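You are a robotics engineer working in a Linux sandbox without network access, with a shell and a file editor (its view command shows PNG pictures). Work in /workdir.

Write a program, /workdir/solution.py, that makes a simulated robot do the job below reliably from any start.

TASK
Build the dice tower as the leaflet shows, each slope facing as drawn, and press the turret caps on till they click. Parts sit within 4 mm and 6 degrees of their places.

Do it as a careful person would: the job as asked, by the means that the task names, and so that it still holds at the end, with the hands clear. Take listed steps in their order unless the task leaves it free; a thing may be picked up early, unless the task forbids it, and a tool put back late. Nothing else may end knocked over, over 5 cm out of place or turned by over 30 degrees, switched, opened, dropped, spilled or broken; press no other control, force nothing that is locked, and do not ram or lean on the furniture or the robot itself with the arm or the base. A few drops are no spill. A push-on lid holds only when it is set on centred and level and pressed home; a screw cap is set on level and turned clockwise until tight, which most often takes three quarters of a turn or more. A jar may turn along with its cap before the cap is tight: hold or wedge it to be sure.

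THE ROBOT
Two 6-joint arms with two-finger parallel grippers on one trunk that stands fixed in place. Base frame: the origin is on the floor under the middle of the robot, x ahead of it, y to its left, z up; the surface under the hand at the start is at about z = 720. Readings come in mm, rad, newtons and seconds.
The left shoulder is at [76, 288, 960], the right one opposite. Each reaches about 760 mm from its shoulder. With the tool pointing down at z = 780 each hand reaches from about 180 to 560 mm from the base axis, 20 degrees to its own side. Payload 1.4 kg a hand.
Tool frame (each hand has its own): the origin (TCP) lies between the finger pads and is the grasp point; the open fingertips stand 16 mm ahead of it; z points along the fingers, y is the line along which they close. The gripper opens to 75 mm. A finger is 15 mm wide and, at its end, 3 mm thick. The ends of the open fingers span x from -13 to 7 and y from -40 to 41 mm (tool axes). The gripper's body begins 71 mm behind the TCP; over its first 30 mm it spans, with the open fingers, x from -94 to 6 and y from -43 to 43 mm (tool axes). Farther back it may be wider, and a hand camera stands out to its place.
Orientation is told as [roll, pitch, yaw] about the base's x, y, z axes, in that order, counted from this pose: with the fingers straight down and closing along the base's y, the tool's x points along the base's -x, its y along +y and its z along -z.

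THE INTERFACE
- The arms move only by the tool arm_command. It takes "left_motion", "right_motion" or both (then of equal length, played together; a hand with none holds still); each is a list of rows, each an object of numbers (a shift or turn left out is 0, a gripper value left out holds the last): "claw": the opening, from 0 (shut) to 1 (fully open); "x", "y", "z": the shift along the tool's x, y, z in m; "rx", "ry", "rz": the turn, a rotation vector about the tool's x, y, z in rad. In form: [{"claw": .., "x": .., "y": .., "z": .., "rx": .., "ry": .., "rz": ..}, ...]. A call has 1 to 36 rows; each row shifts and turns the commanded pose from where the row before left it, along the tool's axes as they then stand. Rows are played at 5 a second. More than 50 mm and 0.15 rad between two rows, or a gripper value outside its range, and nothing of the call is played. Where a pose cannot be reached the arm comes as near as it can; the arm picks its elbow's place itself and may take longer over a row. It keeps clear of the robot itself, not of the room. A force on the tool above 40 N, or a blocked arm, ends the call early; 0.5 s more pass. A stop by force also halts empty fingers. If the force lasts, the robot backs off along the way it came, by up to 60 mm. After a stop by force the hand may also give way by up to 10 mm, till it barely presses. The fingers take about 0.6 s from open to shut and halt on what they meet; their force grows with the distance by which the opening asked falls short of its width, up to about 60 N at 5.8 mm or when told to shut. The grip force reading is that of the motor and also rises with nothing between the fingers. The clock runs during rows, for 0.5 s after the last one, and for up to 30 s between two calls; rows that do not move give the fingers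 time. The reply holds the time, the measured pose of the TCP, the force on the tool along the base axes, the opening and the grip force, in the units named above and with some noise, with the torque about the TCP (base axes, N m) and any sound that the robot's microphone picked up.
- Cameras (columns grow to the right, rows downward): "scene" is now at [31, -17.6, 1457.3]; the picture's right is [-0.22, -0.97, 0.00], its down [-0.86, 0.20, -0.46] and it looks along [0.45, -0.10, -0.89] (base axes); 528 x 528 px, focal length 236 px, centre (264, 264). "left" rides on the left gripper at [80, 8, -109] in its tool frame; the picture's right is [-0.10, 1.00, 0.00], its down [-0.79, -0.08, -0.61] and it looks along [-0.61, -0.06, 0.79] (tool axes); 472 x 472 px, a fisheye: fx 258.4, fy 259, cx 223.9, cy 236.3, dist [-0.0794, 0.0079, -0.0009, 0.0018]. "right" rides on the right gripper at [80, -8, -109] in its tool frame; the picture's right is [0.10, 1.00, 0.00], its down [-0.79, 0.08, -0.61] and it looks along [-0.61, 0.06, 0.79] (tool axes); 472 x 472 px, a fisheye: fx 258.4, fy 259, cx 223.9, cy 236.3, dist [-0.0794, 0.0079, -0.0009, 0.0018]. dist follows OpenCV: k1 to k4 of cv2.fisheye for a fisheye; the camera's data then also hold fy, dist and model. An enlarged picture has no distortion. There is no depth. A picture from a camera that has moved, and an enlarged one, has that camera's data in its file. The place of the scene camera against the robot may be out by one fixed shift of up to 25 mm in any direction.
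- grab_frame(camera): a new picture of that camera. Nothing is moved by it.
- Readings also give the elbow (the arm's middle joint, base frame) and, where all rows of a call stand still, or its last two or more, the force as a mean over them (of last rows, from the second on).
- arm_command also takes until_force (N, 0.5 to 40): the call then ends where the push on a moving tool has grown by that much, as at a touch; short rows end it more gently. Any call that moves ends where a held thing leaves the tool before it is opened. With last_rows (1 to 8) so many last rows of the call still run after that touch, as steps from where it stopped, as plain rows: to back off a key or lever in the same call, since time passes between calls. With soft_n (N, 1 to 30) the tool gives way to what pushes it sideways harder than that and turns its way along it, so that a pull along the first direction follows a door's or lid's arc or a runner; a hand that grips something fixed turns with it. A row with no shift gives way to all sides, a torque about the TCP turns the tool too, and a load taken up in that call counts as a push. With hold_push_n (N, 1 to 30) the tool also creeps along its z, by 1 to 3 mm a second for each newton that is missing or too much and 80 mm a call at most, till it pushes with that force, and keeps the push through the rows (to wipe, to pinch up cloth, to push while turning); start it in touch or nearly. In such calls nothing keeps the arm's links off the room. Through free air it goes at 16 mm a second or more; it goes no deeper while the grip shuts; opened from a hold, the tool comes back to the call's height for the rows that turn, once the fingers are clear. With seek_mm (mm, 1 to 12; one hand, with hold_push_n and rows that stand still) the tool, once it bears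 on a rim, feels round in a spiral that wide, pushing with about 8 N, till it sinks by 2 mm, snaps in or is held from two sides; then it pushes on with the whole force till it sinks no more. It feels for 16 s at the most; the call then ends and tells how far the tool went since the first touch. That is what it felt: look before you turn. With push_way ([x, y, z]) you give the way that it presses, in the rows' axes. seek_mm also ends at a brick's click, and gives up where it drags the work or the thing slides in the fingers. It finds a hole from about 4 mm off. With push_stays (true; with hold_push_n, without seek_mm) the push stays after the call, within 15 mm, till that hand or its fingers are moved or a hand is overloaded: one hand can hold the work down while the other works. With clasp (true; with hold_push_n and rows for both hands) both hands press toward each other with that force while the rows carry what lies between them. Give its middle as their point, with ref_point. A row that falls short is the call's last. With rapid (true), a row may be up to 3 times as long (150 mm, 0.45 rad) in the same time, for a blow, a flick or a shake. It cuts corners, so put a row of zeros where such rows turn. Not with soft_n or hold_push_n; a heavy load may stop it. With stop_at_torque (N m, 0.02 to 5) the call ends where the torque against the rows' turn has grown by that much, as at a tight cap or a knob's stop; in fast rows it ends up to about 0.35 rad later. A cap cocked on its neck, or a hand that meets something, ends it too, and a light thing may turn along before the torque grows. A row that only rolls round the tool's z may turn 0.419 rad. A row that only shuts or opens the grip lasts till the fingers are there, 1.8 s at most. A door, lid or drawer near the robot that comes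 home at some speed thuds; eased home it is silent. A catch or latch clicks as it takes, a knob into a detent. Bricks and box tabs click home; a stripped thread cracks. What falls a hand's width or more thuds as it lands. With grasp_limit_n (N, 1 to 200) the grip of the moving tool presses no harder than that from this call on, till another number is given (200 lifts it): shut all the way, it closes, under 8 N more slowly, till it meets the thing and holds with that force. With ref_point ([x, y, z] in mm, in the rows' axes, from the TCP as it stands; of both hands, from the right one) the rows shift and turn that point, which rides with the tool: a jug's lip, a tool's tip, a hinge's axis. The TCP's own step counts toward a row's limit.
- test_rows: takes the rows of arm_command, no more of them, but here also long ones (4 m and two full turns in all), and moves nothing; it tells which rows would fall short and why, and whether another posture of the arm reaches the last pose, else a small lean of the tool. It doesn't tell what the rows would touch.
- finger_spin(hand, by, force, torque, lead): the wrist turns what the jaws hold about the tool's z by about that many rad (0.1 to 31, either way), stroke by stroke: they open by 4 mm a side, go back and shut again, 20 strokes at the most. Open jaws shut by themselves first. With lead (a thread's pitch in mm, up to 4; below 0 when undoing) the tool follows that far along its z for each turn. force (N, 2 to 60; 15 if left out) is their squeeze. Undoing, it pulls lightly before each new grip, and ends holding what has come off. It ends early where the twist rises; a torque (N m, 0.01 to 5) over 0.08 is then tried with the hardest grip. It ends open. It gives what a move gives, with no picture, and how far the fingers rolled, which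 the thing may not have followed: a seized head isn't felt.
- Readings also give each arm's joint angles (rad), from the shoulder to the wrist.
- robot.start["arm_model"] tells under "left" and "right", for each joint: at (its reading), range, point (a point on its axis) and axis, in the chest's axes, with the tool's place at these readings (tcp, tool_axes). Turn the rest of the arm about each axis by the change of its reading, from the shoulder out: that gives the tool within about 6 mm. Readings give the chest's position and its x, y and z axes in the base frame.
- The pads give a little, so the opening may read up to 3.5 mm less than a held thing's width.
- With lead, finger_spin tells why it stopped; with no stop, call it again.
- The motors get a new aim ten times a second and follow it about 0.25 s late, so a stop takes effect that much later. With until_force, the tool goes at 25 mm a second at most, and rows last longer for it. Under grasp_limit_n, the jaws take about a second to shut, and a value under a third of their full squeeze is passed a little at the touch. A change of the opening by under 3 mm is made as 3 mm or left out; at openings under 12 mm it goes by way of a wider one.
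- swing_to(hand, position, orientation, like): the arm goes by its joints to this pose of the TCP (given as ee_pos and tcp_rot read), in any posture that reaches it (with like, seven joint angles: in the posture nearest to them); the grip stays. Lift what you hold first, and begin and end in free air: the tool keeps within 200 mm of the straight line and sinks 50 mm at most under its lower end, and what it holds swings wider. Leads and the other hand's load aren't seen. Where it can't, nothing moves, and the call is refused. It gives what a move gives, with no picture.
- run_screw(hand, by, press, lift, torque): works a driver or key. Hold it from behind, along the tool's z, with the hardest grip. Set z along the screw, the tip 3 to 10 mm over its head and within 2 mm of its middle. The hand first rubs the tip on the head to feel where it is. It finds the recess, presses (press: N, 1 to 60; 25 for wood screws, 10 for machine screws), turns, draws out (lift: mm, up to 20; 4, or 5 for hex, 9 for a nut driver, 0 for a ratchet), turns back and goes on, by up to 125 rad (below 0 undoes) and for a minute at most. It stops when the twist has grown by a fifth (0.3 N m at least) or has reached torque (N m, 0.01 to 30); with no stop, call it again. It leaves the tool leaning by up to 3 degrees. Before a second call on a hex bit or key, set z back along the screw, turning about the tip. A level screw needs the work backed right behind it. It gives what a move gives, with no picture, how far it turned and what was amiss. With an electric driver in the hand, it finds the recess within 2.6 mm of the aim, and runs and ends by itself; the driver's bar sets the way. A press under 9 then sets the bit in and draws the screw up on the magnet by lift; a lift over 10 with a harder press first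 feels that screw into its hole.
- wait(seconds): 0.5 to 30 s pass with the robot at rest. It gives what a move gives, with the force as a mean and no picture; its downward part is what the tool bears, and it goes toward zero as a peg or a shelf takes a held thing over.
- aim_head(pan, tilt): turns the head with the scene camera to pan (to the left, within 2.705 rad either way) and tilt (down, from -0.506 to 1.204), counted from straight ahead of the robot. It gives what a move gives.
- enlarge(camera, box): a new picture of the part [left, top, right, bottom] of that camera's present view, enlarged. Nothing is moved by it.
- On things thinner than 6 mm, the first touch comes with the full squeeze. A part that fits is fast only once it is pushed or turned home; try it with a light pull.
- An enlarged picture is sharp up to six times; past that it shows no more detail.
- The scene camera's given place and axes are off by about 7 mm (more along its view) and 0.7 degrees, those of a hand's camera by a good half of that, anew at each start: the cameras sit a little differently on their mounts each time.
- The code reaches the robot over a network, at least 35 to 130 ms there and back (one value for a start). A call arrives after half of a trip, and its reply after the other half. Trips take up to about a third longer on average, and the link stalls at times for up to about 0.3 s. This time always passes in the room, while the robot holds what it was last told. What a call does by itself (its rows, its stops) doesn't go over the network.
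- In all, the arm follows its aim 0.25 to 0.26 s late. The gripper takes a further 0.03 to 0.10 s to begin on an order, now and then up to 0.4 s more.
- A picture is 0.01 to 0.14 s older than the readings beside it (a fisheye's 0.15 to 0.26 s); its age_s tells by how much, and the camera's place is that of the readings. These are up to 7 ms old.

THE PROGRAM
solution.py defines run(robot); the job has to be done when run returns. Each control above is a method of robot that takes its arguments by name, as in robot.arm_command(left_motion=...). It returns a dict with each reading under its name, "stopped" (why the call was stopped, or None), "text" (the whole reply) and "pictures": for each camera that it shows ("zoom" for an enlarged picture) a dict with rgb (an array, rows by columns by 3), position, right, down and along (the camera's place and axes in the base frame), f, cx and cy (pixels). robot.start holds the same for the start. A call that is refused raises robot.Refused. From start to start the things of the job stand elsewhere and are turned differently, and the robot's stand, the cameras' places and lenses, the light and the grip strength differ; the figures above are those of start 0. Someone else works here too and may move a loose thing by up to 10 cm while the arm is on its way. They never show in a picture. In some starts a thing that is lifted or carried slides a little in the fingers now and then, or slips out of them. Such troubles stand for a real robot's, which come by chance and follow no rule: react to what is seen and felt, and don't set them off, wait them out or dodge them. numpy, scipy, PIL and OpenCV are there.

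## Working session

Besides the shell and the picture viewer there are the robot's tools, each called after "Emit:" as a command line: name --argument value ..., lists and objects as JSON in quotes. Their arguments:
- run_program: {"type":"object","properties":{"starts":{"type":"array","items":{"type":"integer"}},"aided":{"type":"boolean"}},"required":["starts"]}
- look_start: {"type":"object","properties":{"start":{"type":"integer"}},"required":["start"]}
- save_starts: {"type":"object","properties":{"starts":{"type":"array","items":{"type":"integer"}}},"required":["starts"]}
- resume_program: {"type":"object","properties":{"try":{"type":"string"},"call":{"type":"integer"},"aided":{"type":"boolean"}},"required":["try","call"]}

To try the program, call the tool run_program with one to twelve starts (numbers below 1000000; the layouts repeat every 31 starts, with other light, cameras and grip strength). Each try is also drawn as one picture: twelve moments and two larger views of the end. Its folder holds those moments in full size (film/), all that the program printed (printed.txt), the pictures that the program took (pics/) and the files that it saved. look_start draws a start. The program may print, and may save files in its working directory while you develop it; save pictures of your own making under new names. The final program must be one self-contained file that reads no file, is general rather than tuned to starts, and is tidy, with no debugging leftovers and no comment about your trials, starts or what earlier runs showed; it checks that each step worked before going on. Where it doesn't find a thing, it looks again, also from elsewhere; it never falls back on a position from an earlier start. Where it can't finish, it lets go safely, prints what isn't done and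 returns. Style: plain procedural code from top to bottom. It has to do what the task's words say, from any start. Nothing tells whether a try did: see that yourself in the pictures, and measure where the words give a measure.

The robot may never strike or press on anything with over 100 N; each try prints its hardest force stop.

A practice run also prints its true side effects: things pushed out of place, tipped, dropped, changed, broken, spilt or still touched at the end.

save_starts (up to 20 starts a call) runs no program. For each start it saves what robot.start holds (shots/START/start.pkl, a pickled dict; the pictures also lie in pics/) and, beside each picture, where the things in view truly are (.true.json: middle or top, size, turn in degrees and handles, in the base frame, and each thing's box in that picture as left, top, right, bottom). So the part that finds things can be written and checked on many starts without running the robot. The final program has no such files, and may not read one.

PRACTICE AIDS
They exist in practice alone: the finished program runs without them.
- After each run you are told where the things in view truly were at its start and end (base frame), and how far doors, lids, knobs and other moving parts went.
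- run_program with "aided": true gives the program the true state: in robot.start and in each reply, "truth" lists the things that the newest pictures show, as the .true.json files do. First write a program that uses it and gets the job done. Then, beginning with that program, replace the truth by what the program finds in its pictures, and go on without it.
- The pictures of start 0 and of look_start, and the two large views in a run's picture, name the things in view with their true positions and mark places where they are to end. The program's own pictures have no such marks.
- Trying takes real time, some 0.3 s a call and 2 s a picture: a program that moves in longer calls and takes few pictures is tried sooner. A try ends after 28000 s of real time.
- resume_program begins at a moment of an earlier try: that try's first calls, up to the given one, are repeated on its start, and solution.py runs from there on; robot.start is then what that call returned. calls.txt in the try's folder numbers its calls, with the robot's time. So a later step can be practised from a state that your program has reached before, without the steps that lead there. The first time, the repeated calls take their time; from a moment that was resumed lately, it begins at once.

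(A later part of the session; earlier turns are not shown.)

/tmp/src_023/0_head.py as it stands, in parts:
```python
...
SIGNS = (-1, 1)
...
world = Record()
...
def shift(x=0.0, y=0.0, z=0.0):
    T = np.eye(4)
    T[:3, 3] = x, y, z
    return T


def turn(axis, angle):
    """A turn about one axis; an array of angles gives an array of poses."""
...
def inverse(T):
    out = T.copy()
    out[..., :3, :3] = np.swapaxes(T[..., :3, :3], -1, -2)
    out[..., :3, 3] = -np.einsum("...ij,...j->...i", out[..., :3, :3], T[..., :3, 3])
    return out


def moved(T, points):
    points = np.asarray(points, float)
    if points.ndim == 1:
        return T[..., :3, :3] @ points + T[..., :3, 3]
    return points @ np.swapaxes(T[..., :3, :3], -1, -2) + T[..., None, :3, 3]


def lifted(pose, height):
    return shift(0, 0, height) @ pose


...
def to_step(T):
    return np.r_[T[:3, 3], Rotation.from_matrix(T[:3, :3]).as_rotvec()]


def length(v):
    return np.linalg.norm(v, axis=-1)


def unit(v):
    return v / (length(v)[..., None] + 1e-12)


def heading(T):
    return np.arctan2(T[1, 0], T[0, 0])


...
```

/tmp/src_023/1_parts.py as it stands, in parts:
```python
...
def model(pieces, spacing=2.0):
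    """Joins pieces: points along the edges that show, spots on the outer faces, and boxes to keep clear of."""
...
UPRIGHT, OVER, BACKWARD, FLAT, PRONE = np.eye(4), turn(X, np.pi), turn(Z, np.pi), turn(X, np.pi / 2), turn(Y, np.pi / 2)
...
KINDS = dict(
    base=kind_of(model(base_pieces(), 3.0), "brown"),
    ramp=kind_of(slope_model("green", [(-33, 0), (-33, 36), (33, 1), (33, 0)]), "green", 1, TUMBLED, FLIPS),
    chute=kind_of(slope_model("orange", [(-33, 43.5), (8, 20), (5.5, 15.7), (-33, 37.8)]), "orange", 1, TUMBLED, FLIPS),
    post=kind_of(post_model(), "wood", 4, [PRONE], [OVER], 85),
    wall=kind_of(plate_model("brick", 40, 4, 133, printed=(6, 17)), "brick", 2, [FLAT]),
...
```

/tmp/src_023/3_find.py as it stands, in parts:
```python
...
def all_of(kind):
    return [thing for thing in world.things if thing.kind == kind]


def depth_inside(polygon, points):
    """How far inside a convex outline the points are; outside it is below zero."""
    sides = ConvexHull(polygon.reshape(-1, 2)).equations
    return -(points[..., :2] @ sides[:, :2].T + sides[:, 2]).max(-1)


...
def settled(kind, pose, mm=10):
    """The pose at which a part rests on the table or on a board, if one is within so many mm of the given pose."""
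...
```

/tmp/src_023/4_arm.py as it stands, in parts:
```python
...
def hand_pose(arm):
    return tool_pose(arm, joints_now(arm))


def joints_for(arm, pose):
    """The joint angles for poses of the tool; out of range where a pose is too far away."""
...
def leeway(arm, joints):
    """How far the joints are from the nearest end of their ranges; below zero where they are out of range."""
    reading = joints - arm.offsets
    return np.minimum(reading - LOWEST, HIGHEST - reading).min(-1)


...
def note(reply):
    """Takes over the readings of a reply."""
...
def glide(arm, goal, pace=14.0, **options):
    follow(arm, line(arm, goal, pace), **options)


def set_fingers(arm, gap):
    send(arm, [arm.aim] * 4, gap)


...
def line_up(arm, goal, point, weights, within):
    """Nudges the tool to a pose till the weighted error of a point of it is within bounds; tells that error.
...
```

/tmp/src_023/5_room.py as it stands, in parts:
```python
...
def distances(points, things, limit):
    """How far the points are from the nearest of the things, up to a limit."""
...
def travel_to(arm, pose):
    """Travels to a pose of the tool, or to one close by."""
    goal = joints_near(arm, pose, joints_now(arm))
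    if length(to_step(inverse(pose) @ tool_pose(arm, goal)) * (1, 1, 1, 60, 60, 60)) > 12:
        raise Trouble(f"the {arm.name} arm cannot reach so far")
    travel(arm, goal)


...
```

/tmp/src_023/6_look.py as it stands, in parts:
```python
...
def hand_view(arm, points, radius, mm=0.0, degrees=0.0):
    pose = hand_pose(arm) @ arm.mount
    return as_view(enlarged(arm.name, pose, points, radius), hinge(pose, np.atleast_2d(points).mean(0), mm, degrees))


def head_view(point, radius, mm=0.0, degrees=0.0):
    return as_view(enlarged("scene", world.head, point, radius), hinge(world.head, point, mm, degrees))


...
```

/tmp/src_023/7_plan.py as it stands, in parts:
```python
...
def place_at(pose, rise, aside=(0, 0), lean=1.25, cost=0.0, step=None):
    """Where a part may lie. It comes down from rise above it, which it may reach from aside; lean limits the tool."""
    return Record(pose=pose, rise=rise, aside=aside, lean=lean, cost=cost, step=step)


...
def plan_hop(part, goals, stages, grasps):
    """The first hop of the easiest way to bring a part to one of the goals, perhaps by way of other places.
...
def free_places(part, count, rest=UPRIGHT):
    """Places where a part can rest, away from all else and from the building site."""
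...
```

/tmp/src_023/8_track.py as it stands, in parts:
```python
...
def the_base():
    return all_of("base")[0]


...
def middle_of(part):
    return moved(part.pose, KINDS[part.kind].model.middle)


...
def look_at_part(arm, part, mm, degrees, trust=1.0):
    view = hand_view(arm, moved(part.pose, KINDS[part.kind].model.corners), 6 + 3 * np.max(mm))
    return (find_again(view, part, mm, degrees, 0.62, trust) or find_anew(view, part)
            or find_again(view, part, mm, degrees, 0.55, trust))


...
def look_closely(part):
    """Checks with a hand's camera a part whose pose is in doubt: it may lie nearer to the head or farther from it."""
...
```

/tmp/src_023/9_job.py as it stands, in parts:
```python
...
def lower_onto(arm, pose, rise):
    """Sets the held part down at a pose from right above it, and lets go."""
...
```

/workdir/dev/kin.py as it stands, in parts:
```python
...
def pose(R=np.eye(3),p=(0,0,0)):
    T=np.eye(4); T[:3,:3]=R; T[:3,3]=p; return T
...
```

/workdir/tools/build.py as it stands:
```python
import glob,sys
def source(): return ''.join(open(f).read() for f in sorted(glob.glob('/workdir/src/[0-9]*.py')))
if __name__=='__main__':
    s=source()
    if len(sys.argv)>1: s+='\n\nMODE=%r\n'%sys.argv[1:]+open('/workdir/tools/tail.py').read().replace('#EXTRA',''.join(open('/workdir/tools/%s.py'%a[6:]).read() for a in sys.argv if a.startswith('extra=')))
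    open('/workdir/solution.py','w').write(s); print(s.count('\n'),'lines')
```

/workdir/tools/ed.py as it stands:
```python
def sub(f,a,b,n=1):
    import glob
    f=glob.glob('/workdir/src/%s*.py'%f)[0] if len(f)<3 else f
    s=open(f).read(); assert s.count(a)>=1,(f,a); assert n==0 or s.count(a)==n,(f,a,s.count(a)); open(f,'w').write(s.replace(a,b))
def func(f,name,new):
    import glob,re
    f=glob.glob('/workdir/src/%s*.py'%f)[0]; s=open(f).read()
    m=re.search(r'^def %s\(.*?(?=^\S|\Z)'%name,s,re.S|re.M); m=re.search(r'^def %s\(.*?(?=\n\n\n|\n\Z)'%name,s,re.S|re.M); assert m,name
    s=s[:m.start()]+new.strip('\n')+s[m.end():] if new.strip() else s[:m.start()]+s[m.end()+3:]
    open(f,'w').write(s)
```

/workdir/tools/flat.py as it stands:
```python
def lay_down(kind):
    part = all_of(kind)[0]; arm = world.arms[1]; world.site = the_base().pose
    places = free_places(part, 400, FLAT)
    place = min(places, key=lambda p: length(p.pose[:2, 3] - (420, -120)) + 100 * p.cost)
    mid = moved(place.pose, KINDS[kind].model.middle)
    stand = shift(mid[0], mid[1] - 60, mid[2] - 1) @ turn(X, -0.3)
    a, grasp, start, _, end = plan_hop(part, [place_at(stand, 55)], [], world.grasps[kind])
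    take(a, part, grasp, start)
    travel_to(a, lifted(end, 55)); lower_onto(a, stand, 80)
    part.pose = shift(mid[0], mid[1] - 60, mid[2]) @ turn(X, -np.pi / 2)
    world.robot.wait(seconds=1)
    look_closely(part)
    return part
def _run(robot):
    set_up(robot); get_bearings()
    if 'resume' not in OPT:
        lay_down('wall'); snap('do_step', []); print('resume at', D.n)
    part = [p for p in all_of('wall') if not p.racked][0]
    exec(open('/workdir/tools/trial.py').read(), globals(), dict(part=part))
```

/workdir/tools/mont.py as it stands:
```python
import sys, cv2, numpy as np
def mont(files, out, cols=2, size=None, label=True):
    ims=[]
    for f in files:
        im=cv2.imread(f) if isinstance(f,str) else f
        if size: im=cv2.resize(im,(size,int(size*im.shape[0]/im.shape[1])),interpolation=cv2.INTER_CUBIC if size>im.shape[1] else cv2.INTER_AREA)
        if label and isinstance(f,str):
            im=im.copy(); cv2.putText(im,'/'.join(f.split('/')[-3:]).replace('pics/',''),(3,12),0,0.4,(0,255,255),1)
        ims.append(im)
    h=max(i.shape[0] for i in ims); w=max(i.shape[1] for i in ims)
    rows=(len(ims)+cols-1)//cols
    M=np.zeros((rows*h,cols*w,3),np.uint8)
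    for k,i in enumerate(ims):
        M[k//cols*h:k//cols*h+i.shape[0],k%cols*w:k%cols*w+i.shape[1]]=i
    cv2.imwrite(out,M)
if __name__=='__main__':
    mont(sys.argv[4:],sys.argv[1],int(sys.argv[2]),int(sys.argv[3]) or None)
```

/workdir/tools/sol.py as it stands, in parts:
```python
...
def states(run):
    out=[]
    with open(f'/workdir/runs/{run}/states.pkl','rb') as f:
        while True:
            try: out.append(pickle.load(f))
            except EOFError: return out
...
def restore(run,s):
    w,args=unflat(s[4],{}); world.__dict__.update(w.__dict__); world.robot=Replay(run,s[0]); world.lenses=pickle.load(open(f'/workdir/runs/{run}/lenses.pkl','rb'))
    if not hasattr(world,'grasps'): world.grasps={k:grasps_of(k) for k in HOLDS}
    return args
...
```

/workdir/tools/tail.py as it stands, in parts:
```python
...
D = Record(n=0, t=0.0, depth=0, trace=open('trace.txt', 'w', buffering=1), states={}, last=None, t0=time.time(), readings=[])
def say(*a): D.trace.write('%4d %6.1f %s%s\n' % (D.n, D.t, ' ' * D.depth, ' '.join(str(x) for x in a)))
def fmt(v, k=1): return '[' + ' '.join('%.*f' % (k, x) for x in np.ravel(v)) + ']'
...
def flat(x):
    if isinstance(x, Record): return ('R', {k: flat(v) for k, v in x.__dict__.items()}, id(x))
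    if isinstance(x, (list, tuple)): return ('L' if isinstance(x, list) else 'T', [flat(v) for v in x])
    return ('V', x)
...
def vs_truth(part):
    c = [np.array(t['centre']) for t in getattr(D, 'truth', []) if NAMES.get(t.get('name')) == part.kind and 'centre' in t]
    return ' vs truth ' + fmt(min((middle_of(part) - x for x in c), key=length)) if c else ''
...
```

```bash
cd /workdir/tools; cat > /tmp/a.py <<'EOF'
import sys; sys.path.insert(0,'/workdir/tools')
from sol import *
s=[s for s in states('024_start4') if s[2]=='plan_hop'][-1]; args=restore('024_start4',s)
print(args[1][0].pose[:3,3]); t=world.table.reshape(-1,2); print(t.min(0),t.max(0)); print(world.boards)
for r in sorted(glob.glob('/workdir/runs/023_*')):
    r=os.path.basename(r); s=[s for s in states(r) if s[2]=='do_step'][0]; restore(r,s); t=world.table.reshape(-1,2)
    b=the_base().pose; k=all_of('rack')[0].pose; print(r,t.min(0),t.max(0),'base',b[:2,3].round(),round(np.degrees(heading(b))),'rack',k[:2,3].round(),round(np.degrees(heading(k))),'board',world.boards[1].min(0).round(),world.boards[1].max(0).round() if len(world.boards)>1 else '', 'leaf',all_of('leaflet')[0].pose[:2,3].round()) if len(world.boards)>1 else print(r,'no board')
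EOF
python3 /tmp/a.py
```

```text
[ 597.64 -349.39  721.  ]
[ 170. -700.] [898. 696.]
[array([[ 220.8 , -452.99],
       [ 226.84, -213.06],
       [ 500.71, -460.03],
       [ 506.76, -220.11]]), array([[198., 424.],
       [198., 164.],
       [478., 164.],
       [478., 424.]], dtype=float32)]
023_start2 [ 250. -700.] [898. 456.] base [ 568. -120.] -90 rack [ 355. -489.] 4 board [290. -20.] [570. 240.] leaf [ 760. -118.]
023_start47 [ 222. -700.] [898. 492.] base [ 528. -105.] -136 rack [ 313. -425.] 0 board [254.  52.] [561. 340.] leaf [ 692. -119.]
023_start50 [ 254. -700.] [898. 444.] base [ 500. -200.] 46 rack [ 340. -454.] -6 board [302.  11.] [608. 299.] leaf [755. -80.]
023_start63 [ 250. -700.] [898. 492.] base [579. -38.] -87 rack [ 341. -416.] -11 board [306.  64.] [586. 328.] leaf [ 697. -188.]
023_start65 [ 170. -700.] [898. 696.] base [ 557. -134.] 172 rack [ 244. -342.] -7 board [227. 155.] [514. 421.] leaf [654.  20.]
023_start66 [ 170. -700.] [898. 624.] base [496. -12.] -156 rack [ 265. -333.] -1 board [198. 164.] [478. 424.] leaf [624.  71.]
023_start67 [ 258. -700.] [898. 592.] base [565. -62.] 72 rack [ 337. -322.] -1 board [310. 164.] [590. 428.] leaf [704.   2.]
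023_start68 [ 210. -700.] [898. 540.] base [496. -42.] -91 rack [ 308. -389.] -4 board [290. 108.] [570. 368.] leaf [684. -33.]
023_start69 [ 206. -700.] [898. 488.] base [509. -48.] -103 rack [ 298. -426.] -5 board [271.  55.] [559. 322.] leaf [ 724. -167.]
023_start70 [ 266. -700.] [898. 492.] base [573. -85.] -90 rack [ 356. -423.] -1 board [326.  68.] [606. 328.] leaf [739. -72.]
023_start71 [ 246. -700.] [898. 584.] base [606.  -1.] 167 rack [ 340. -326.] 3 board [326. 147.] [615. 417.] leaf [757. -26.]
023_start73 [ 246. -700.] [898. 588.] base [482. -29.] -17 rack [ 335. -315.] -12 board [302. 152.] [586. 412.] leaf [766.  21.]
```

View /workdir/runs/023_start69/film.png

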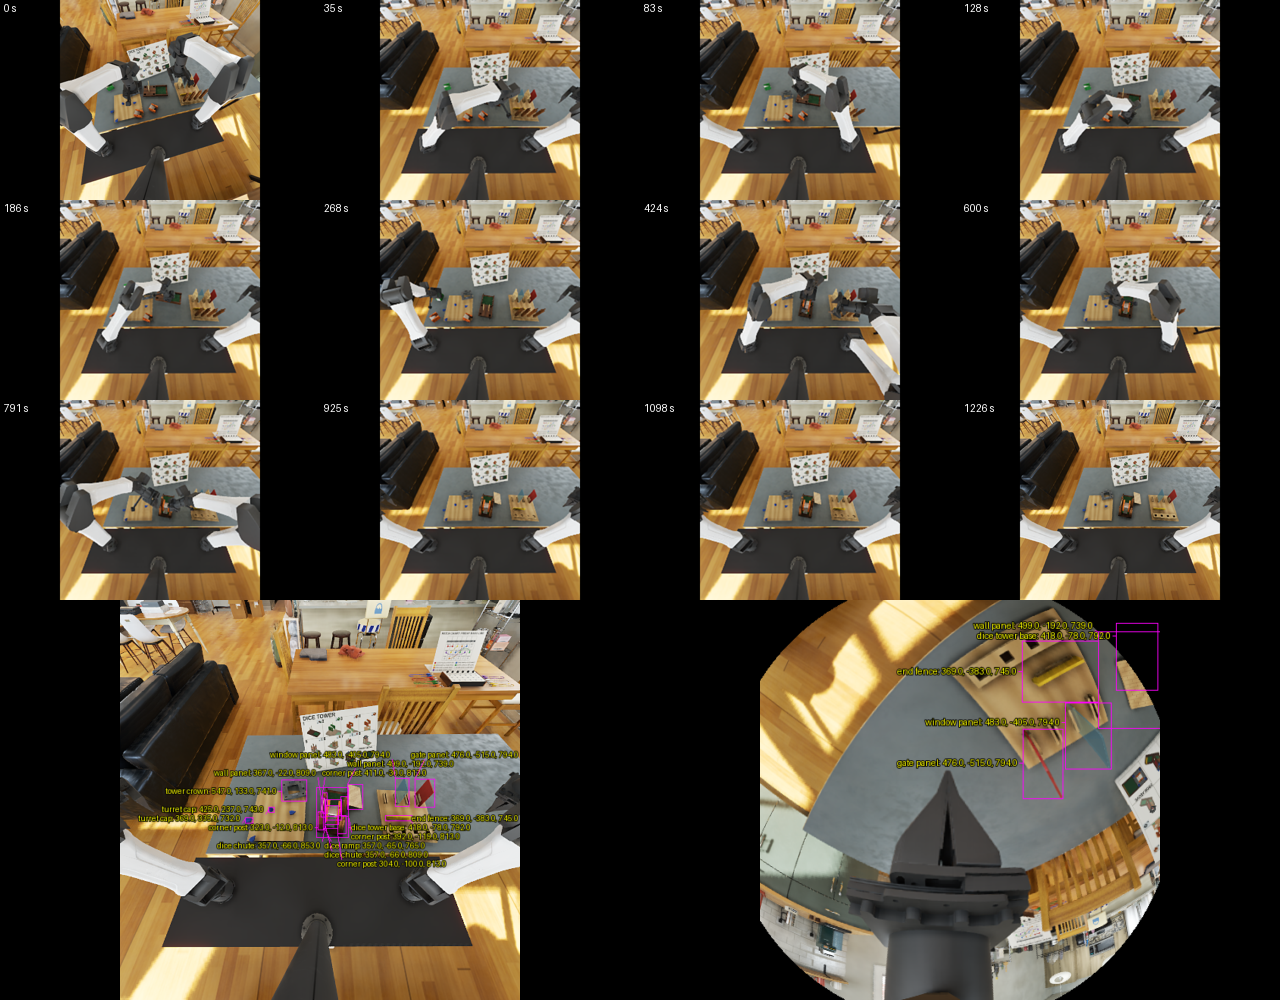

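```bash
cd /workdir; python3 - <<'EOF'
import sys; sys.path.insert(0,'tools')
from ed import *
sub('/workdir/tools/flat.py',"""    places = free_places(part, 400, FLAT)
    place = min(places, key=lambda p: length(p.pose[:2, 3] - (420, -120)) + 100 * p.cost)
    mid = moved(place.pose, KINDS[kind].model.middle)
""","    mid = np.array([390, -220, 722.0])\n")
EOF
python3 tools/build.py dev=1 extra=flat
```

```text
2383 lines
```

Emit:
run_program --starts '[33]' --aided true

```text
start 33: the program ran to its end; ended at 108 s after 48 calls; force stops 0; side effects: none; picture: runs/025_start33/film.png
truly, at the start (base frame, mm): dice tower base middle [570.0, -188.0, 792.0], turned -91.0 degrees; dice ramp middle [373.0, -188.0, 742.0], turned -155.0 degrees; dice chute middle [710.0, 233.0, 742.0], turned -23.0 degrees; dice chute middle [351.0, 109.0, 750.0], turned -91.0 degrees; corner post middle [347.0, -408.0, 813.0], turned -87.0 degrees; corner post middle [350.0, -463.0, 813.0], turned -87.0 degrees; corner post middle [352.0, -518.0, 813.0], turned -87.0 degrees; corner post middle [355.0, -573.0, 813.0], turned -87.0 degrees; wall panel middle [527.0, -400.0, 794.0], turned 3.0 degrees; wall panel middle [532.0, -509.0, 794.0], turned 3.0 degrees; gate panel middle [535.0, -564.0, 794.0], turned 3.0 degrees; window panel middle [530.0, -455.0, 794.0], turned 3.0 degrees; tower crown middle [489.0, 51.0, 741.0], turned -91.0 degrees; end fence middle [414.0, -445.0, 745.0], turned -87.0 degrees; turret cap middle [275.0, 36.0, 735.0], turned -168.0 degrees; turret cap middle [457.0, 149.0, 743.0], turned -91.0 degrees
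truly, at the end (base frame, mm): dice tower base middle [570.0, -188.0, 792.0], turned -91.0 degrees; dice ramp middle [373.0, -188.0, 742.0], turned -155.0 degrees; dice chute middle [710.0, 233.0, 742.0], turned -23.0 degrees; dice chute middle [351.0, 109.0, 750.0], turned -91.0 degrees; corner post middle [347.0, -408.0, 813.0], turned -87.0 degrees; corner post middle [350.0, -463.0, 813.0], turned -87.0 degrees; corner post middle [352.0, -518.0, 813.0], turned -87.0 degrees; corner post middle [355.0, -573.0, 813.0], turned -87.0 degrees; wall panel middle [527.0, -400.0, 794.0], turned 3.0 degrees; wall panel middle [532.0, -509.0, 794.0], turned 3.0 degrees; gate panel middle [535.0, -564.0, 794.0], turned 3.0 degrees; window panel middle [530.0, -455.0, 794.0], turned 3.0 degrees; tower crown middle [489.0, 51.0, 741.0], turned -91.0 degrees; end fence middle [414.0, -445.0, 745.0], turned -87.0 degrees; turret cap middle [275.0, 36.0, 735.0], turned -168.0 degrees; turret cap middle [457.0, 149.0, 743.0], turned -91.0 degrees
Traceback (most recent call last):
  File "solution.py", line 2380, in run
    try: _run(Logged(robot))
         ~~~~^^^^^^^^^^^^^^^
  File "solution.py", line 2375, in _run
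    lay_down('wall'); snap('do_step', []); print('resume at', D.n)
    ~~~~~~~~^^^^^^^^
  File "solution.py", line 2365, in lay_down
    a, grasp, start, _, end = plan_hop(part, [place_at(stand, 55)], [], world.grasps[kind])
    ^^^^^^^^^^^^^^^^^^^^^^^
TypeError: cannot unpack non-iterable NoneType object

calls 48 sim 107.8 real 102 cpu 26
```

```bash
cd /workdir/tools; cat > /tmp/a.py <<'EOF'
import sys; sys.path.insert(0,'/workdir/tools')
from sol import *
for r in sorted(glob.glob('/workdir/runs/023_*')):
    r=os.path.basename(r); s=[s for s in states(r) if s[2]=='do_step'][0]; restore(r,s)
    g=np.array([(x,y,730.) for x in range(340,480,10) for y in range(-220,0,10)]); d=np.minimum(distances(g,world.things,200),-depth_inside(world.boards[1],g)); print(r,g[d.argmax()],d.max())
EOF
python3 /tmp/a.py
```

```text
023_start2 [340. -90. 730.] 70.0
023_start47 [390. -60. 730.] 65.67493477348393
023_start50 [ 340. -220.  730.] 74.78489006912402
023_start63 [ 450. -220.  730.] 75.21646675552262
023_start65 [340. -10. 730.] 54.94246018318081
023_start66 [ 470. -160.  730.] 57.99659398469341
023_start67 [350. -80. 730.] 121.80904222894954
023_start68 [340. -10. 730.] 95.0644548164725
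023_start69 [ 340. -160.  730.] 76.58350318271692
023_start70 [430. -60. 730.] 80.89106548672197
023_start71 [ 350. -110.  730.] 95.2098264962344
023_start73 [ 340. -110.  730.] 75.82089018722017
```

```bash
cd /workdir; sed -i 's/\[390, -220, 722.0\]/[360, -80, 722.0]/' tools/flat.py; python3 tools/build.py dev=1 extra=flat; cat > /tmp/a.py <<'EOF'
import sys; sys.path.insert(0,'/workdir/tools')
from sol import *
r='023_start67'; s=[s for s in states(r) if s[2]=='do_step'][0]; restore(r,s)
stand = shift(360, -140, 721) @ turn(X, -0.3)
print(plan_hop(all_of('wall')[0], [place_at(stand, 55)], [], world.grasps['wall']) is not None)
EOF
python3 /tmp/a.py
```

```text
2383 lines
False
```

```bash
cd /workdir; python3 - <<'EOF'
import sys; sys.path.insert(0,'tools')
from ed import *
sub('/workdir/tools/flat.py',"mid[2] - 1) @ turn(X, -0.3)","mid[2] - 1)")
sub('/workdir/tools/flat.py',"lower_onto(a, stand, 80)","lower_onto(a, stand @ turn(X, -0.25), 80)")
EOF
python3 tools/build.py dev=1 extra=flat; sed -i 's/ @ turn(X, -0.3)//' /tmp/a.py; python3 /tmp/a.py
```

```text
2383 lines
True
```

Emit:
run_program --starts '[67]' --aided true

```text
start 67: the program ran to its end; ended at 272 s after 119 calls; force stops 0; side effects: none; picture: runs/026_start67/film.png
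truly, at the start (base frame, mm): dice tower base middle [589.0, -4.0, 792.0], turned 72.0 degrees; dice ramp middle [362.0, 478.0, 742.0], turned -176.0 degrees; dice chute middle [360.0, 305.0, 750.0], turned 169.0 degrees; dice chute middle [392.0, 69.0, 742.0], turned -22.0 degrees; corner post middle [343.0, -240.0, 813.0], turned -91.0 degrees; corner post middle [342.0, -295.0, 813.0], turned -91.0 degrees; corner post middle [341.0, -350.0, 813.0], turned -91.0 degrees; corner post middle [339.0, -405.0, 813.0], turned -91.0 degrees; wall panel middle [523.0, -244.0, 794.0], turned -1.0 degrees; wall panel middle [521.0, -354.0, 794.0], turned -1.0 degrees; gate panel middle [519.0, -409.0, 794.0], turned -1.0 degrees; window panel middle [522.0, -299.0, 794.0], turned -1.0 degrees; tower crown middle [553.0, 291.0, 741.0], turned 82.0 degrees; end fence middle [407.0, -281.0, 745.0], turned -91.0 degrees; turret cap middle [430.0, 350.0, 739.0], turned -30.0 degrees; turret cap middle [652.0, 184.0, 731.0], turned 51.0 degrees
truly, at the end (base frame, mm): dice tower base middle [589.0, -4.0, 792.0], turned 72.0 degrees; dice ramp middle [362.0, 478.0, 742.0], turned -176.0 degrees; dice chute middle [360.0, 305.0, 750.0], turned 169.0 degrees; dice chute middle [400.0, 111.0, 742.0], turned -10.0 degrees; corner post middle [343.0, -240.0, 813.0], turned -91.0 degrees; corner post middle [342.0, -295.0, 813.0], turned -91.0 degrees; corner post middle [341.0, -350.0, 813.0], turned -91.0 degrees; corner post middle [339.0, -405.0, 813.0], turned -91.0 degrees; wall panel middle [390.0, -19.0, 722.0], turned 7.0 degrees; wall panel middle [521.0, -354.0, 794.0], turned -1.0 degrees; gate panel middle [519.0, -409.0, 794.0], turned -1.0 degrees; window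 panel middle [522.0, -299.0, 794.0], turned -1.0 degrees; tower crown middle [553.0, 291.0, 741.0], turned 82.0 degrees; end fence middle [407.0, -281.0, 745.0], turned -91.0 degrees; turret cap middle [742.0, 326.0, 731.0], turned 0.0 degrees; turret cap middle [430.0, 350.0, 739.0], turned -30.0 degrees
resume at 68
18 4 0 gaps [0.0 0.0 0.0 0.0 0.0 0.0]  vs truth [-19.9 -23.4 0.0]
18 12 0 gaps [0.0 0.0 0.0 0.0 0.0 0.0]  vs truth [-4.4 -0.1 0.0]
18 200 0 gaps [0.0 0.0 0.0 0.0 0.0 0.0]  vs truth [-17.8 -21.3 0.0]
calls 119 sim 272.0 real 250 cpu 50
```

```bash
cd /workdir; tools/s 026_start67 62 90 170
```

```text
 62 140.5 let_go right 80 
 66 147.6 look_closely wall@[360 -140 722 0 90] 
 71 162.9 = look_at_part True q 0.64 [1.3 -0.1 -2.1][0.1 -0.1 0.3] tilt 89.9 vs truth [-4.9 0.6 -2.0]
 73 166.6 = line_up 0.57 in 1
 74 168.9 down [0.2 0.4 0.8 -0.2 -0.1 0.0] [-1.3 -1.4 1.5]
 83 186.1 look_closely wall@[358 -130 722 1 90] 
 88 198.8 = look_at_part True q 0.32 [-4.8 130.7 -0.7][-0.1 -0.5 180.0] tilt 90.3 vs truth [-4.4 -0.1 -1.1]
 90 210.3 = line_up 51.00 in 0
```

```bash
cd /workdir; cat > tools/trial.py <<'EOF'
def end_trial(part, limit, tilt, push):
    arm = world.arms[1]
    part.pose = settled(part.kind, part.pose, 5)
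    grasps = []
    for top in (0, 1):
        out = np.array([0, 0, 2 * top - 1.0]); c = np.array([0, 0, 133 * top])
        up = np.array([0, np.sign(part.pose[2, 1]), 0])
        T = shift(*c - up * 2); T[:3, 2] = -up; T[:3, 0] = -out; T[:3, 1] = np.cross(T[:3, 2], T[:3, 0])
        grasps.append(T @ turn(Y, tilt) @ shift(-5.6, 0, -16))
    g = max(grasps, key=lambda g: leeway(arm, joints_for(arm, part.pose @ g)) - 0.1 * abs(joints_for(arm, part.pose @ g)[5]))
    set_fingers(arm, 75)
    travel_to(arm, lifted(part.pose @ g, 50)); look_at_part(arm, part, 4, 3)
    way = unit((part.pose @ g)[:3, 0] * (1, 1, 0))
    glide(arm, shift(*-3 * way) @ lifted(part.pose @ g, 5)); look_at_part(arm, part, 2, 2)
    goal = shift(*-2.5 * way) @ lifted(part.pose @ g, 2)
    W = np.array([.3, 1, .5, 40, 5, 40])[:, None] * np.kron(np.eye(2), goal[:3, :3].T)
    line_up(arm, goal, (0, 0, 16), W, 0.4)
    glide(arm, shift(*push * way) @ lifted(hand_pose(arm), -2), 2, free=False)
    say('down', fmt(to_step(inverse(part.pose @ g) @ hand_pose(arm)) * (1, 1, 1, 57, 57, 57)), fmt(D.last['right_contact_force']))
    look_at_part(arm, part, 2, 2)
    say('seen', fmt(to_step(inverse(part.pose @ g) @ hand_pose(arm)) * (1, 1, 1, 57, 57, 57)))
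    for s in SIGNS: hand_view(arm, moved(hand_pose(arm), (5, 37 * s, 14)), 10)
    note(world.robot.arm_command(right_motion=[dict(claw=0.0)], grasp_limit_n=limit))
    gaps = [arm.gap]
    note(world.robot.wait(seconds=1)); gaps.append(arm.gap)
    try:
        p0 = hand_pose(arm)
        for a in (0.15, 0.4, 0.7) * (arm.gap > 60):
            glide(arm, shift(*way * 133 * (1 - np.cos(a))) @ lifted(p0, 133 * np.sin(a)), 5, free=False); gaps.append(arm.gap)
    except Trouble as e: say(e)
    head_view(middle_of(part), 130)
    print(limit, tilt, 'gaps', fmt(gaps), vs_truth(part))
    note(world.robot.arm_command(right_motion=[dict(claw=1.0)], grasp_limit_n=200))
    glide(arm, lifted(hand_pose(arm), 50)); look_closely(part)
for limit, tilt, push in ((5, 0, 6), (10, -0.1, 6), (20, 0.1, 6)):
    end_trial(part, limit, tilt, push)
EOF
python3 tools/build.py dev=1 extra=flat resume=026_start67:68
```

```text
2383 lines
```

Emit:
resume_program --try "026_start67" --call 68 --aided true

```text
start 67: the program ran to its end; ended at 263 s after 70 calls; force stops 0; side effects: none; picture: runs/027_start67/film.png
truly, at the start (base frame, mm): dice tower base middle [589.0, -4.0, 792.0], turned 72.0 degrees; dice ramp middle [362.0, 478.0, 742.0], turned -176.0 degrees; dice chute middle [360.0, 305.0, 750.0], turned 169.0 degrees; dice chute middle [392.0, 69.0, 742.0], turned -22.0 degrees; corner post middle [343.0, -240.0, 813.0], turned -91.0 degrees; corner post middle [342.0, -295.0, 813.0], turned -91.0 degrees; corner post middle [341.0, -350.0, 813.0], turned -91.0 degrees; corner post middle [339.0, -405.0, 813.0], turned -91.0 degrees; wall panel middle [523.0, -244.0, 794.0], turned -1.0 degrees; wall panel middle [521.0, -354.0, 794.0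], turned -1.0 degrees; gate panel middle [519.0, -409.0, 794.0], turned -1.0 degrees; window panel middle [522.0, -299.0, 794.0], turned -1.0 degrees; tower crown middle [553.0, 291.0, 741.0], turned 82.0 degrees; end fence middle [407.0, -281.0, 745.0], turned -91.0 degrees; turret cap middle [430.0, 350.0, 739.0], turned -30.0 degrees; turret cap middle [652.0, 184.0, 731.0], turned 51.0 degrees
truly, at the end (base frame, mm): dice tower base middle [589.0, -4.0, 792.0], turned 72.0 degrees; dice ramp middle [362.0, 478.0, 742.0], turned -176.0 degrees; dice chute middle [360.0, 305.0, 750.0], turned 169.0 degrees; dice chute middle [400.0, 85.0, 742.0], turned -10.0 degrees; corner post middle [343.0, -240.0, 813.0], turned -91.0 degrees; corner post middle [342.0, -295.0, 813.0], turned -91.0 degrees; corner post middle [341.0, -350.0, 813.0], turned -91.0 degrees; corner post middle [339.0, -405.0, 813.0], turned -91.0 degrees; wall panel middle [360.0, -67.0, 722.0], turned 1.0 degrees; wall panel middle [521.0, -354.0, 794.0], turned -1.0 degrees; gate panel middle [519.0, -409.0, 794.0], turned -1.0 degrees; window panel middle [522.0, -299.0, 794.0], turned -1.0 degrees; tower crown middle [553.0, 291.0, 741.0], turned 82.0 degrees; end fence middle [407.0, -281.0, 745.0], turned -91.0 degrees; turret cap middle [430.0, 350.0, 739.0], turned -30.0 degrees; turret cap middle [652.0, 184.0, 731.0], turned 51.0 degrees
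5 0 gaps [0.0 0.0]  vs truth [-6.7 0.8 0.0]
10 -0.1 gaps [0.7 0.7]  vs truth [-6.2 1.3 0.0]
20 0.1 gaps [0.0 0.0]  vs truth [-6.2 -0.0 0.3]
calls 138 sim 263.0 real 208 cpu 16
```

```bash
cd /workdir; tools/s 027_start67 68 140 150 | grep -v "look_closely"; cat > /tmp/a.py <<'EOF'
import sys; sys.path.insert(0,'/workdir/tools')
from sol import *
f=sorted(glob.glob('/workdir/runs/027_start67/pics/*_zoom.png'),key=lambda f:int(os.path.basename(f).split('_')[0])); print(len(f))
mont([cv2.imread(x) for x in f[-22:][:6]],'/workdir/v/a.png',3,520)
EOF
python3 /tmp/a.py
```

```text
 71 158.6 = look_at_part True q 0.93 [0.3 -0.1 0.2][0.0 -0.0 0.1] tilt 90.0 vs truth [-5.6 0.5 0.2]
 73 161.0 = look_at_part True q 0.93 [-0.8 0.7 -1.7][0.2 0.1 0.1] tilt 89.8 vs truth [-6.5 1.3 -1.3]
 80 172.3 = line_up 20.05 in 7
 81 174.4 down [-0.9 -16.1 -27.2 4.6 6.0 -0.0] [-1.0 -2.0 -0.4]
 82 174.4 = look_at_part True q 0.96 [-0.0 -0.5 1.6][-0.2 0.0 0.1] tilt 90.0 vs truth [-6.7 0.8 0.0]
 82 174.4 seen [-1.1 -16.3 -26.2 4.6 5.7 0.1]
 94 197.5 = look_at_part True q 0.94 [0.9 -1.3 -0.4][0.6 -0.1 -0.2] tilt 89.4 vs truth [-5.3 0.2 0.2]
 96 199.9 = look_at_part True q 0.94 [-0.8 1.7 -0.6][0.0 0.6 0.4] tilt 89.4 vs truth [-6.6 1.9 -0.3]
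 105 214.0 = line_up 0.35 in 9
 106 216.2 down [-0.5 -2.2 -1.2 0.8 -1.6 -0.6] [0.2 -0.6 1.0]
 107 216.2 = look_at_part True q 0.99 [0.1 -0.6 0.1][0.2 -0.5 -0.3] tilt 89.2 vs truth [-6.2 1.3 0.0]
 107 216.2 seen [-1.1 -1.6 -0.6 0.3 -1.5 -0.8]
 119 235.1 = look_at_part True q 0.99 [1.3 -1.1 0.6][-0.0 0.1 -0.3] tilt 90.0 vs truth [-4.7 -0.8 0.6]
 121 237.2 = look_at_part True q 0.99 [-0.3 1.3 -1.1][0.0 -0.1 0.1] tilt 90.0 vs truth [-5.1 0.5 -0.4]
 127 246.7 = line_up 5.42 in 6
 128 248.9 down [1.9 -2.7 -9.2 0.8 0.6 -0.3] [-1.0 -1.1 0.7]
 129 248.9 = look_at_part True q 0.99 [-1.0 -0.5 0.7][0.0 -0.0 0.1] tilt 90.0 vs truth [-6.2 -0.0 0.3]
 129 248.9 seen [1.4 -4.0 -8.5 0.8 0.6 -0.2]
22
```

View /workdir/v/a.png

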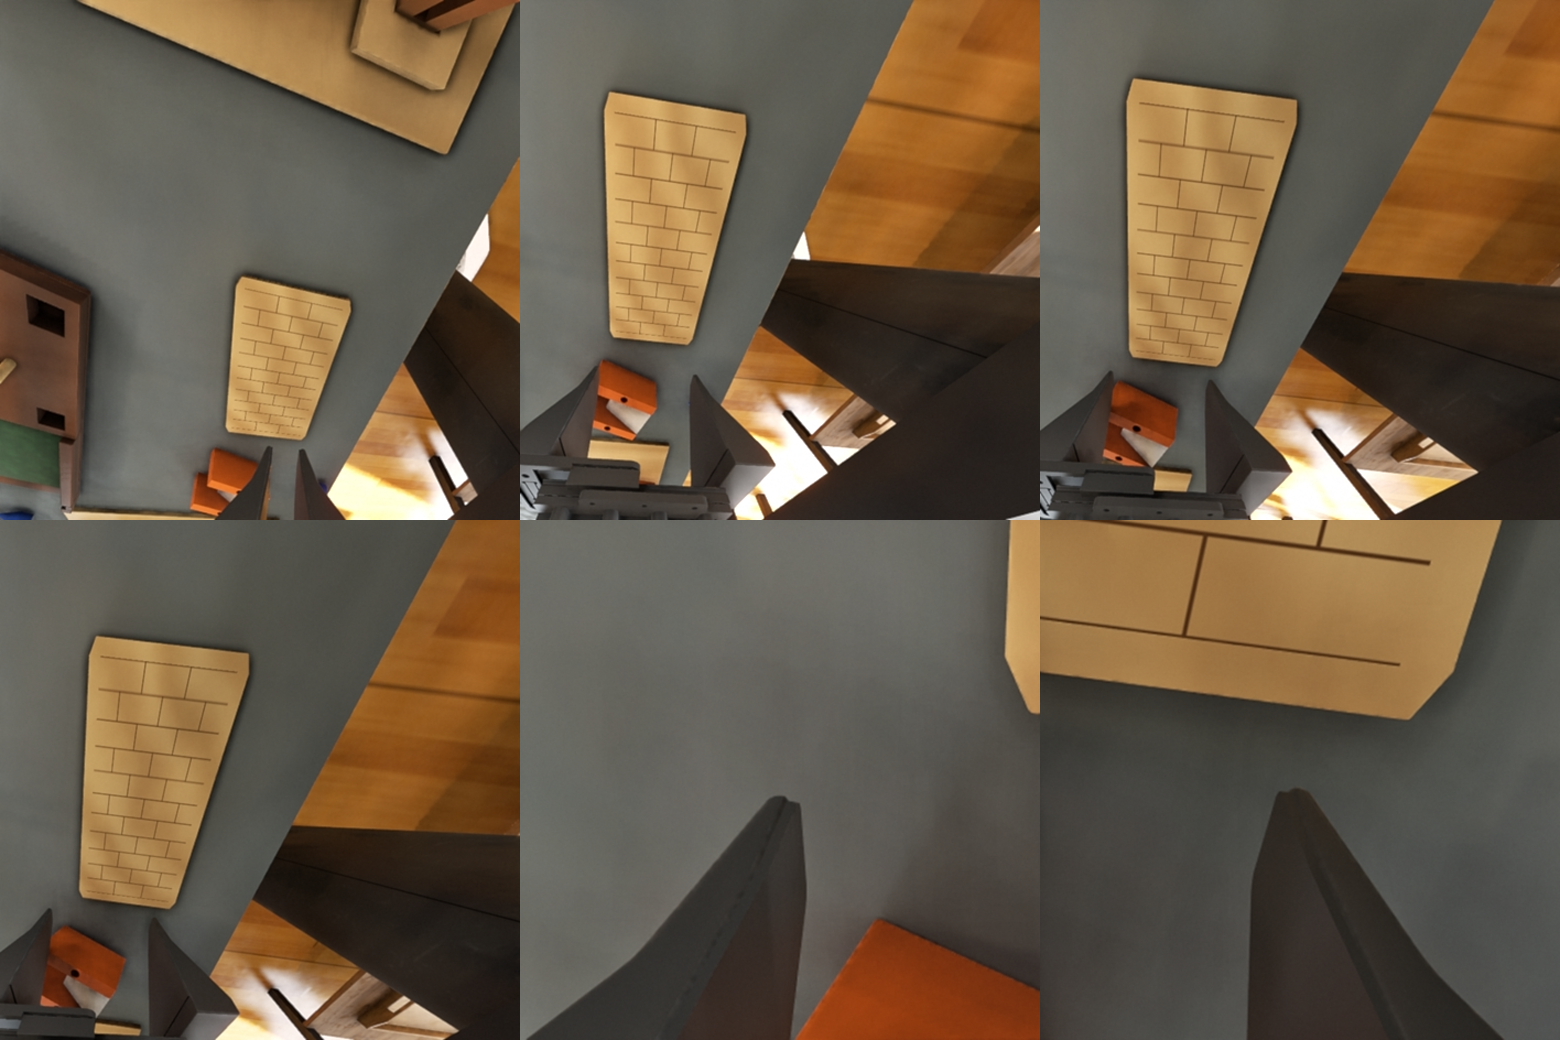

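```bash
cd /workdir; python3 - <<'EOF'
import sys; sys.path.insert(0,'tools')
from ed import *
sub('/workdir/tools/trial.py',"((5, 0, 6), (10, -0.1, 6), (20, 0.1, 6))","((5, -0.3, 7), (10, -0.3, 7), (20, -0.5, 7))")
sub('/workdir/tools/trial.py',"lifted(hand_pose(arm), -2), 2","lifted(hand_pose(arm), -1.5), 2")
EOF
python3 tools/build.py dev=1 extra=flat resume=026_start67:68
```

```text
2383 lines
```

Emit:
resume_program --try "026_start67" --call 68 --aided true

```text
start 67: the program ran to its end; ended at 250 s after 60 calls; force stops 0; side effects: none; picture: runs/028_start67/film.png
truly, at the start (base frame, mm): dice tower base middle [589.0, -4.0, 792.0], turned 72.0 degrees; dice ramp middle [362.0, 478.0, 742.0], turned -176.0 degrees; dice chute middle [360.0, 305.0, 750.0], turned 169.0 degrees; dice chute middle [392.0, 69.0, 742.0], turned -22.0 degrees; corner post middle [343.0, -240.0, 813.0], turned -91.0 degrees; corner post middle [342.0, -295.0, 813.0], turned -91.0 degrees; corner post middle [341.0, -350.0, 813.0], turned -91.0 degrees; corner post middle [339.0, -405.0, 813.0], turned -91.0 degrees; wall panel middle [523.0, -244.0, 794.0], turned -1.0 degrees; wall panel middle [521.0, -354.0, 794.0], turned -1.0 degrees; gate panel middle [519.0, -409.0, 794.0], turned -1.0 degrees; window panel middle [522.0, -299.0, 794.0], turned -1.0 degrees; tower crown middle [553.0, 291.0, 741.0], turned 82.0 degrees; end fence middle [407.0, -281.0, 745.0], turned -91.0 degrees; turret cap middle [430.0, 350.0, 739.0], turned -30.0 degrees; turret cap middle [652.0, 184.0, 731.0], turned 51.0 degrees
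truly, at the end (base frame, mm): dice tower base middle [589.0, -4.0, 792.0], turned 72.0 degrees; dice ramp middle [362.0, 478.0, 742.0], turned -176.0 degrees; dice chute middle [360.0, 305.0, 750.0], turned 169.0 degrees; dice chute middle [392.0, 72.0, 742.0], turned -20.0 degrees; corner post middle [343.0, -240.0, 813.0], turned -91.0 degrees; corner post middle [342.0, -295.0, 813.0], turned -91.0 degrees; corner post middle [341.0, -350.0, 813.0], turned -91.0 degrees; corner post middle [339.0, -405.0, 813.0], turned -91.0 degrees; wall panel middle [359.0, -72.0, 722.0], turned 2.0 degrees; wall panel middle [521.0, -354.0, 794.0], turned -1.0 degrees; gate panel middle [519.0, -409.0, 794.0], turned -1.0 degrees; window panel middle [522.0, -299.0, 794.0], turned -1.0 degrees; tower crown middle [553.0, 291.0, 741.0], turned 82.0 degrees; end fence middle [407.0, -281.0, 745.0], turned -91.0 degrees; turret cap middle [742.0, 326.0, 731.0], turned 0.0 degrees; turret cap middle [430.0, 350.0, 739.0], turned -30.0 degrees
5 -0.3 gaps [0.5 0.5]  vs truth [-5.6 0.3 0.3]
10 -0.3 gaps [0.7 0.7]  vs truth [-6.2 0.2 0.3]
20 -0.5 gaps [0.0 0.0]  vs truth [-5.6 0.1 0.5]
calls 128 sim 250.1 real 96 cpu 18
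```

```bash
cd /workdir; tools/s 028_start67 68 140 150 | grep  "seen\|line_up\|RAISE\|!!"; cat > /tmp/a.py <<'EOF'
import sys; sys.path.insert(0,'/workdir/tools')
from sol import *
f=sorted(glob.glob('/workdir/runs/028_start67/pics/*_zoom.png'),key=lambda f:int(os.path.basename(f).split('_')[0])); print(len(f))
mont([cv2.imread(f[k]) for k in (4,11,18,5,12,19)],'/workdir/v/a.png',3,400)
EOF
python3 /tmp/a.py
```

```text
 78 168.9 = line_up 0.57 in 5
 80 171.0 seen [-1.7 -0.9 -0.2 0.4 -1.0 -0.5]
 96 199.3 = line_up 0.43 in 2
 98 201.5 seen [-1.3 1.0 -0.3 0.3 -1.0 -0.5]
 117 232.1 = line_up 0.51 in 5
 119 234.2 seen [-1.6 -0.9 -0.2 0.3 -0.7 0.2]
22
```

View /workdir/v/a.png

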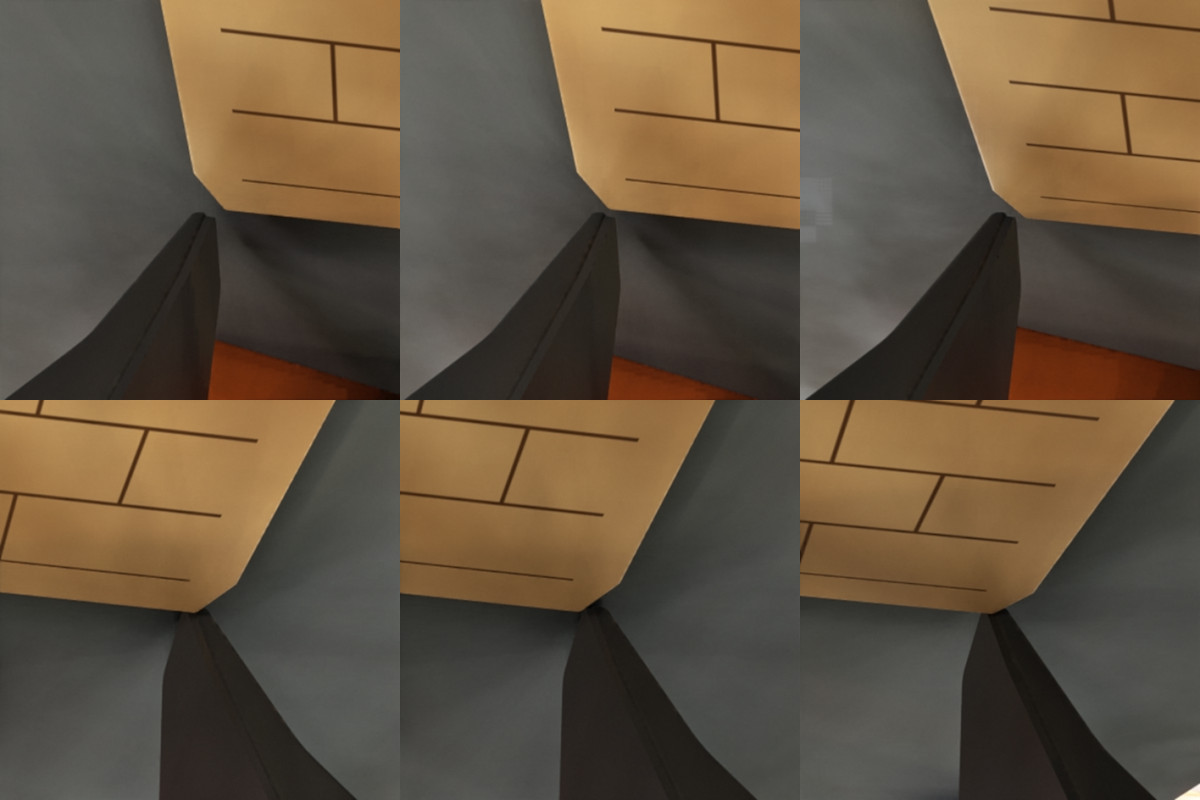

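```bash
cd /workdir
for r in 67 73; do echo == $r; grep -n "RAISE\|do_step" runs/023_start$r/trace.txt | tail -22 | cut -d: -f2- | sed 's/  */ /g' | cut -c1-110 | awk '{printf "%s | ", $0}'; echo; done
```

```text
== 67
 47 100.0 do_step 0 |  68 152.2 do_step 0 |  90 196.8 do_step 0 |  142 288.9 do_step 1 |  175 352.4 do_step 2 |  212 422.6 do_step 3 |  263 503.9 do_step 4 |  302 573.8 do_step 5 |  387 702.1 do_step 6 |  468 827.5 do_step 7 |  520 910.4 do_step 8 |  580 1019.1 RAISE check_seat Trouble('the wall does not sit right')  |  589 1032.9 do_step 8 |  592 1044.1 RAISE do_step Replan()  |  592 1044.1 do_step 8 |  592 1044.1 do_step 9 |  650 1149.6 RAISE check_seat Trouble('the window does not sit right')  |  659 1164.8 do_step 9 |  661 1172.3 RAISE do_step Replan()  |  661 1172.3 do_step 9 |  if do_step(): |  File "solution.py", line 2171, in do_step | 
== 73
 539 955.8 do_step 9 |  541 966.1 RAISE do_step Replan()  |  541 966.1 do_step 9 |  541 966.1 RAISE do_step Trouble('no way to take the window')  |  549 981.4 do_step 9 |  551 993.2 RAISE do_step Replan()  |  551 993.2 do_step 9 |  551 993.2 RAISE do_step Trouble('no way to take the window')  |  559 1010.2 do_step 9 |  561 1020.8 RAISE do_step Replan()  |  561 1020.8 do_step 9 |  561 1020.8 RAISE do_step Trouble('no way to take the window')  |  569 1037.5 do_step 9 |  571 1049.0 RAISE do_step Replan()  |  571 1049.0 do_step 9 |  571 1049.0 RAISE do_step Trouble('no way to take the window')  |  579 1073.4 do_step 9 |  579 1073.4 RAISE do_step Trouble('no way to take the window')  |  586 1089.3 do_step 9 |  586 1089.3 RAISE do_step Trouble('no way to take the window')  |  592 1089.3 do_step 9 |  592 1089.3 RAISE do_step Trouble('no way to take the window')  | 
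```

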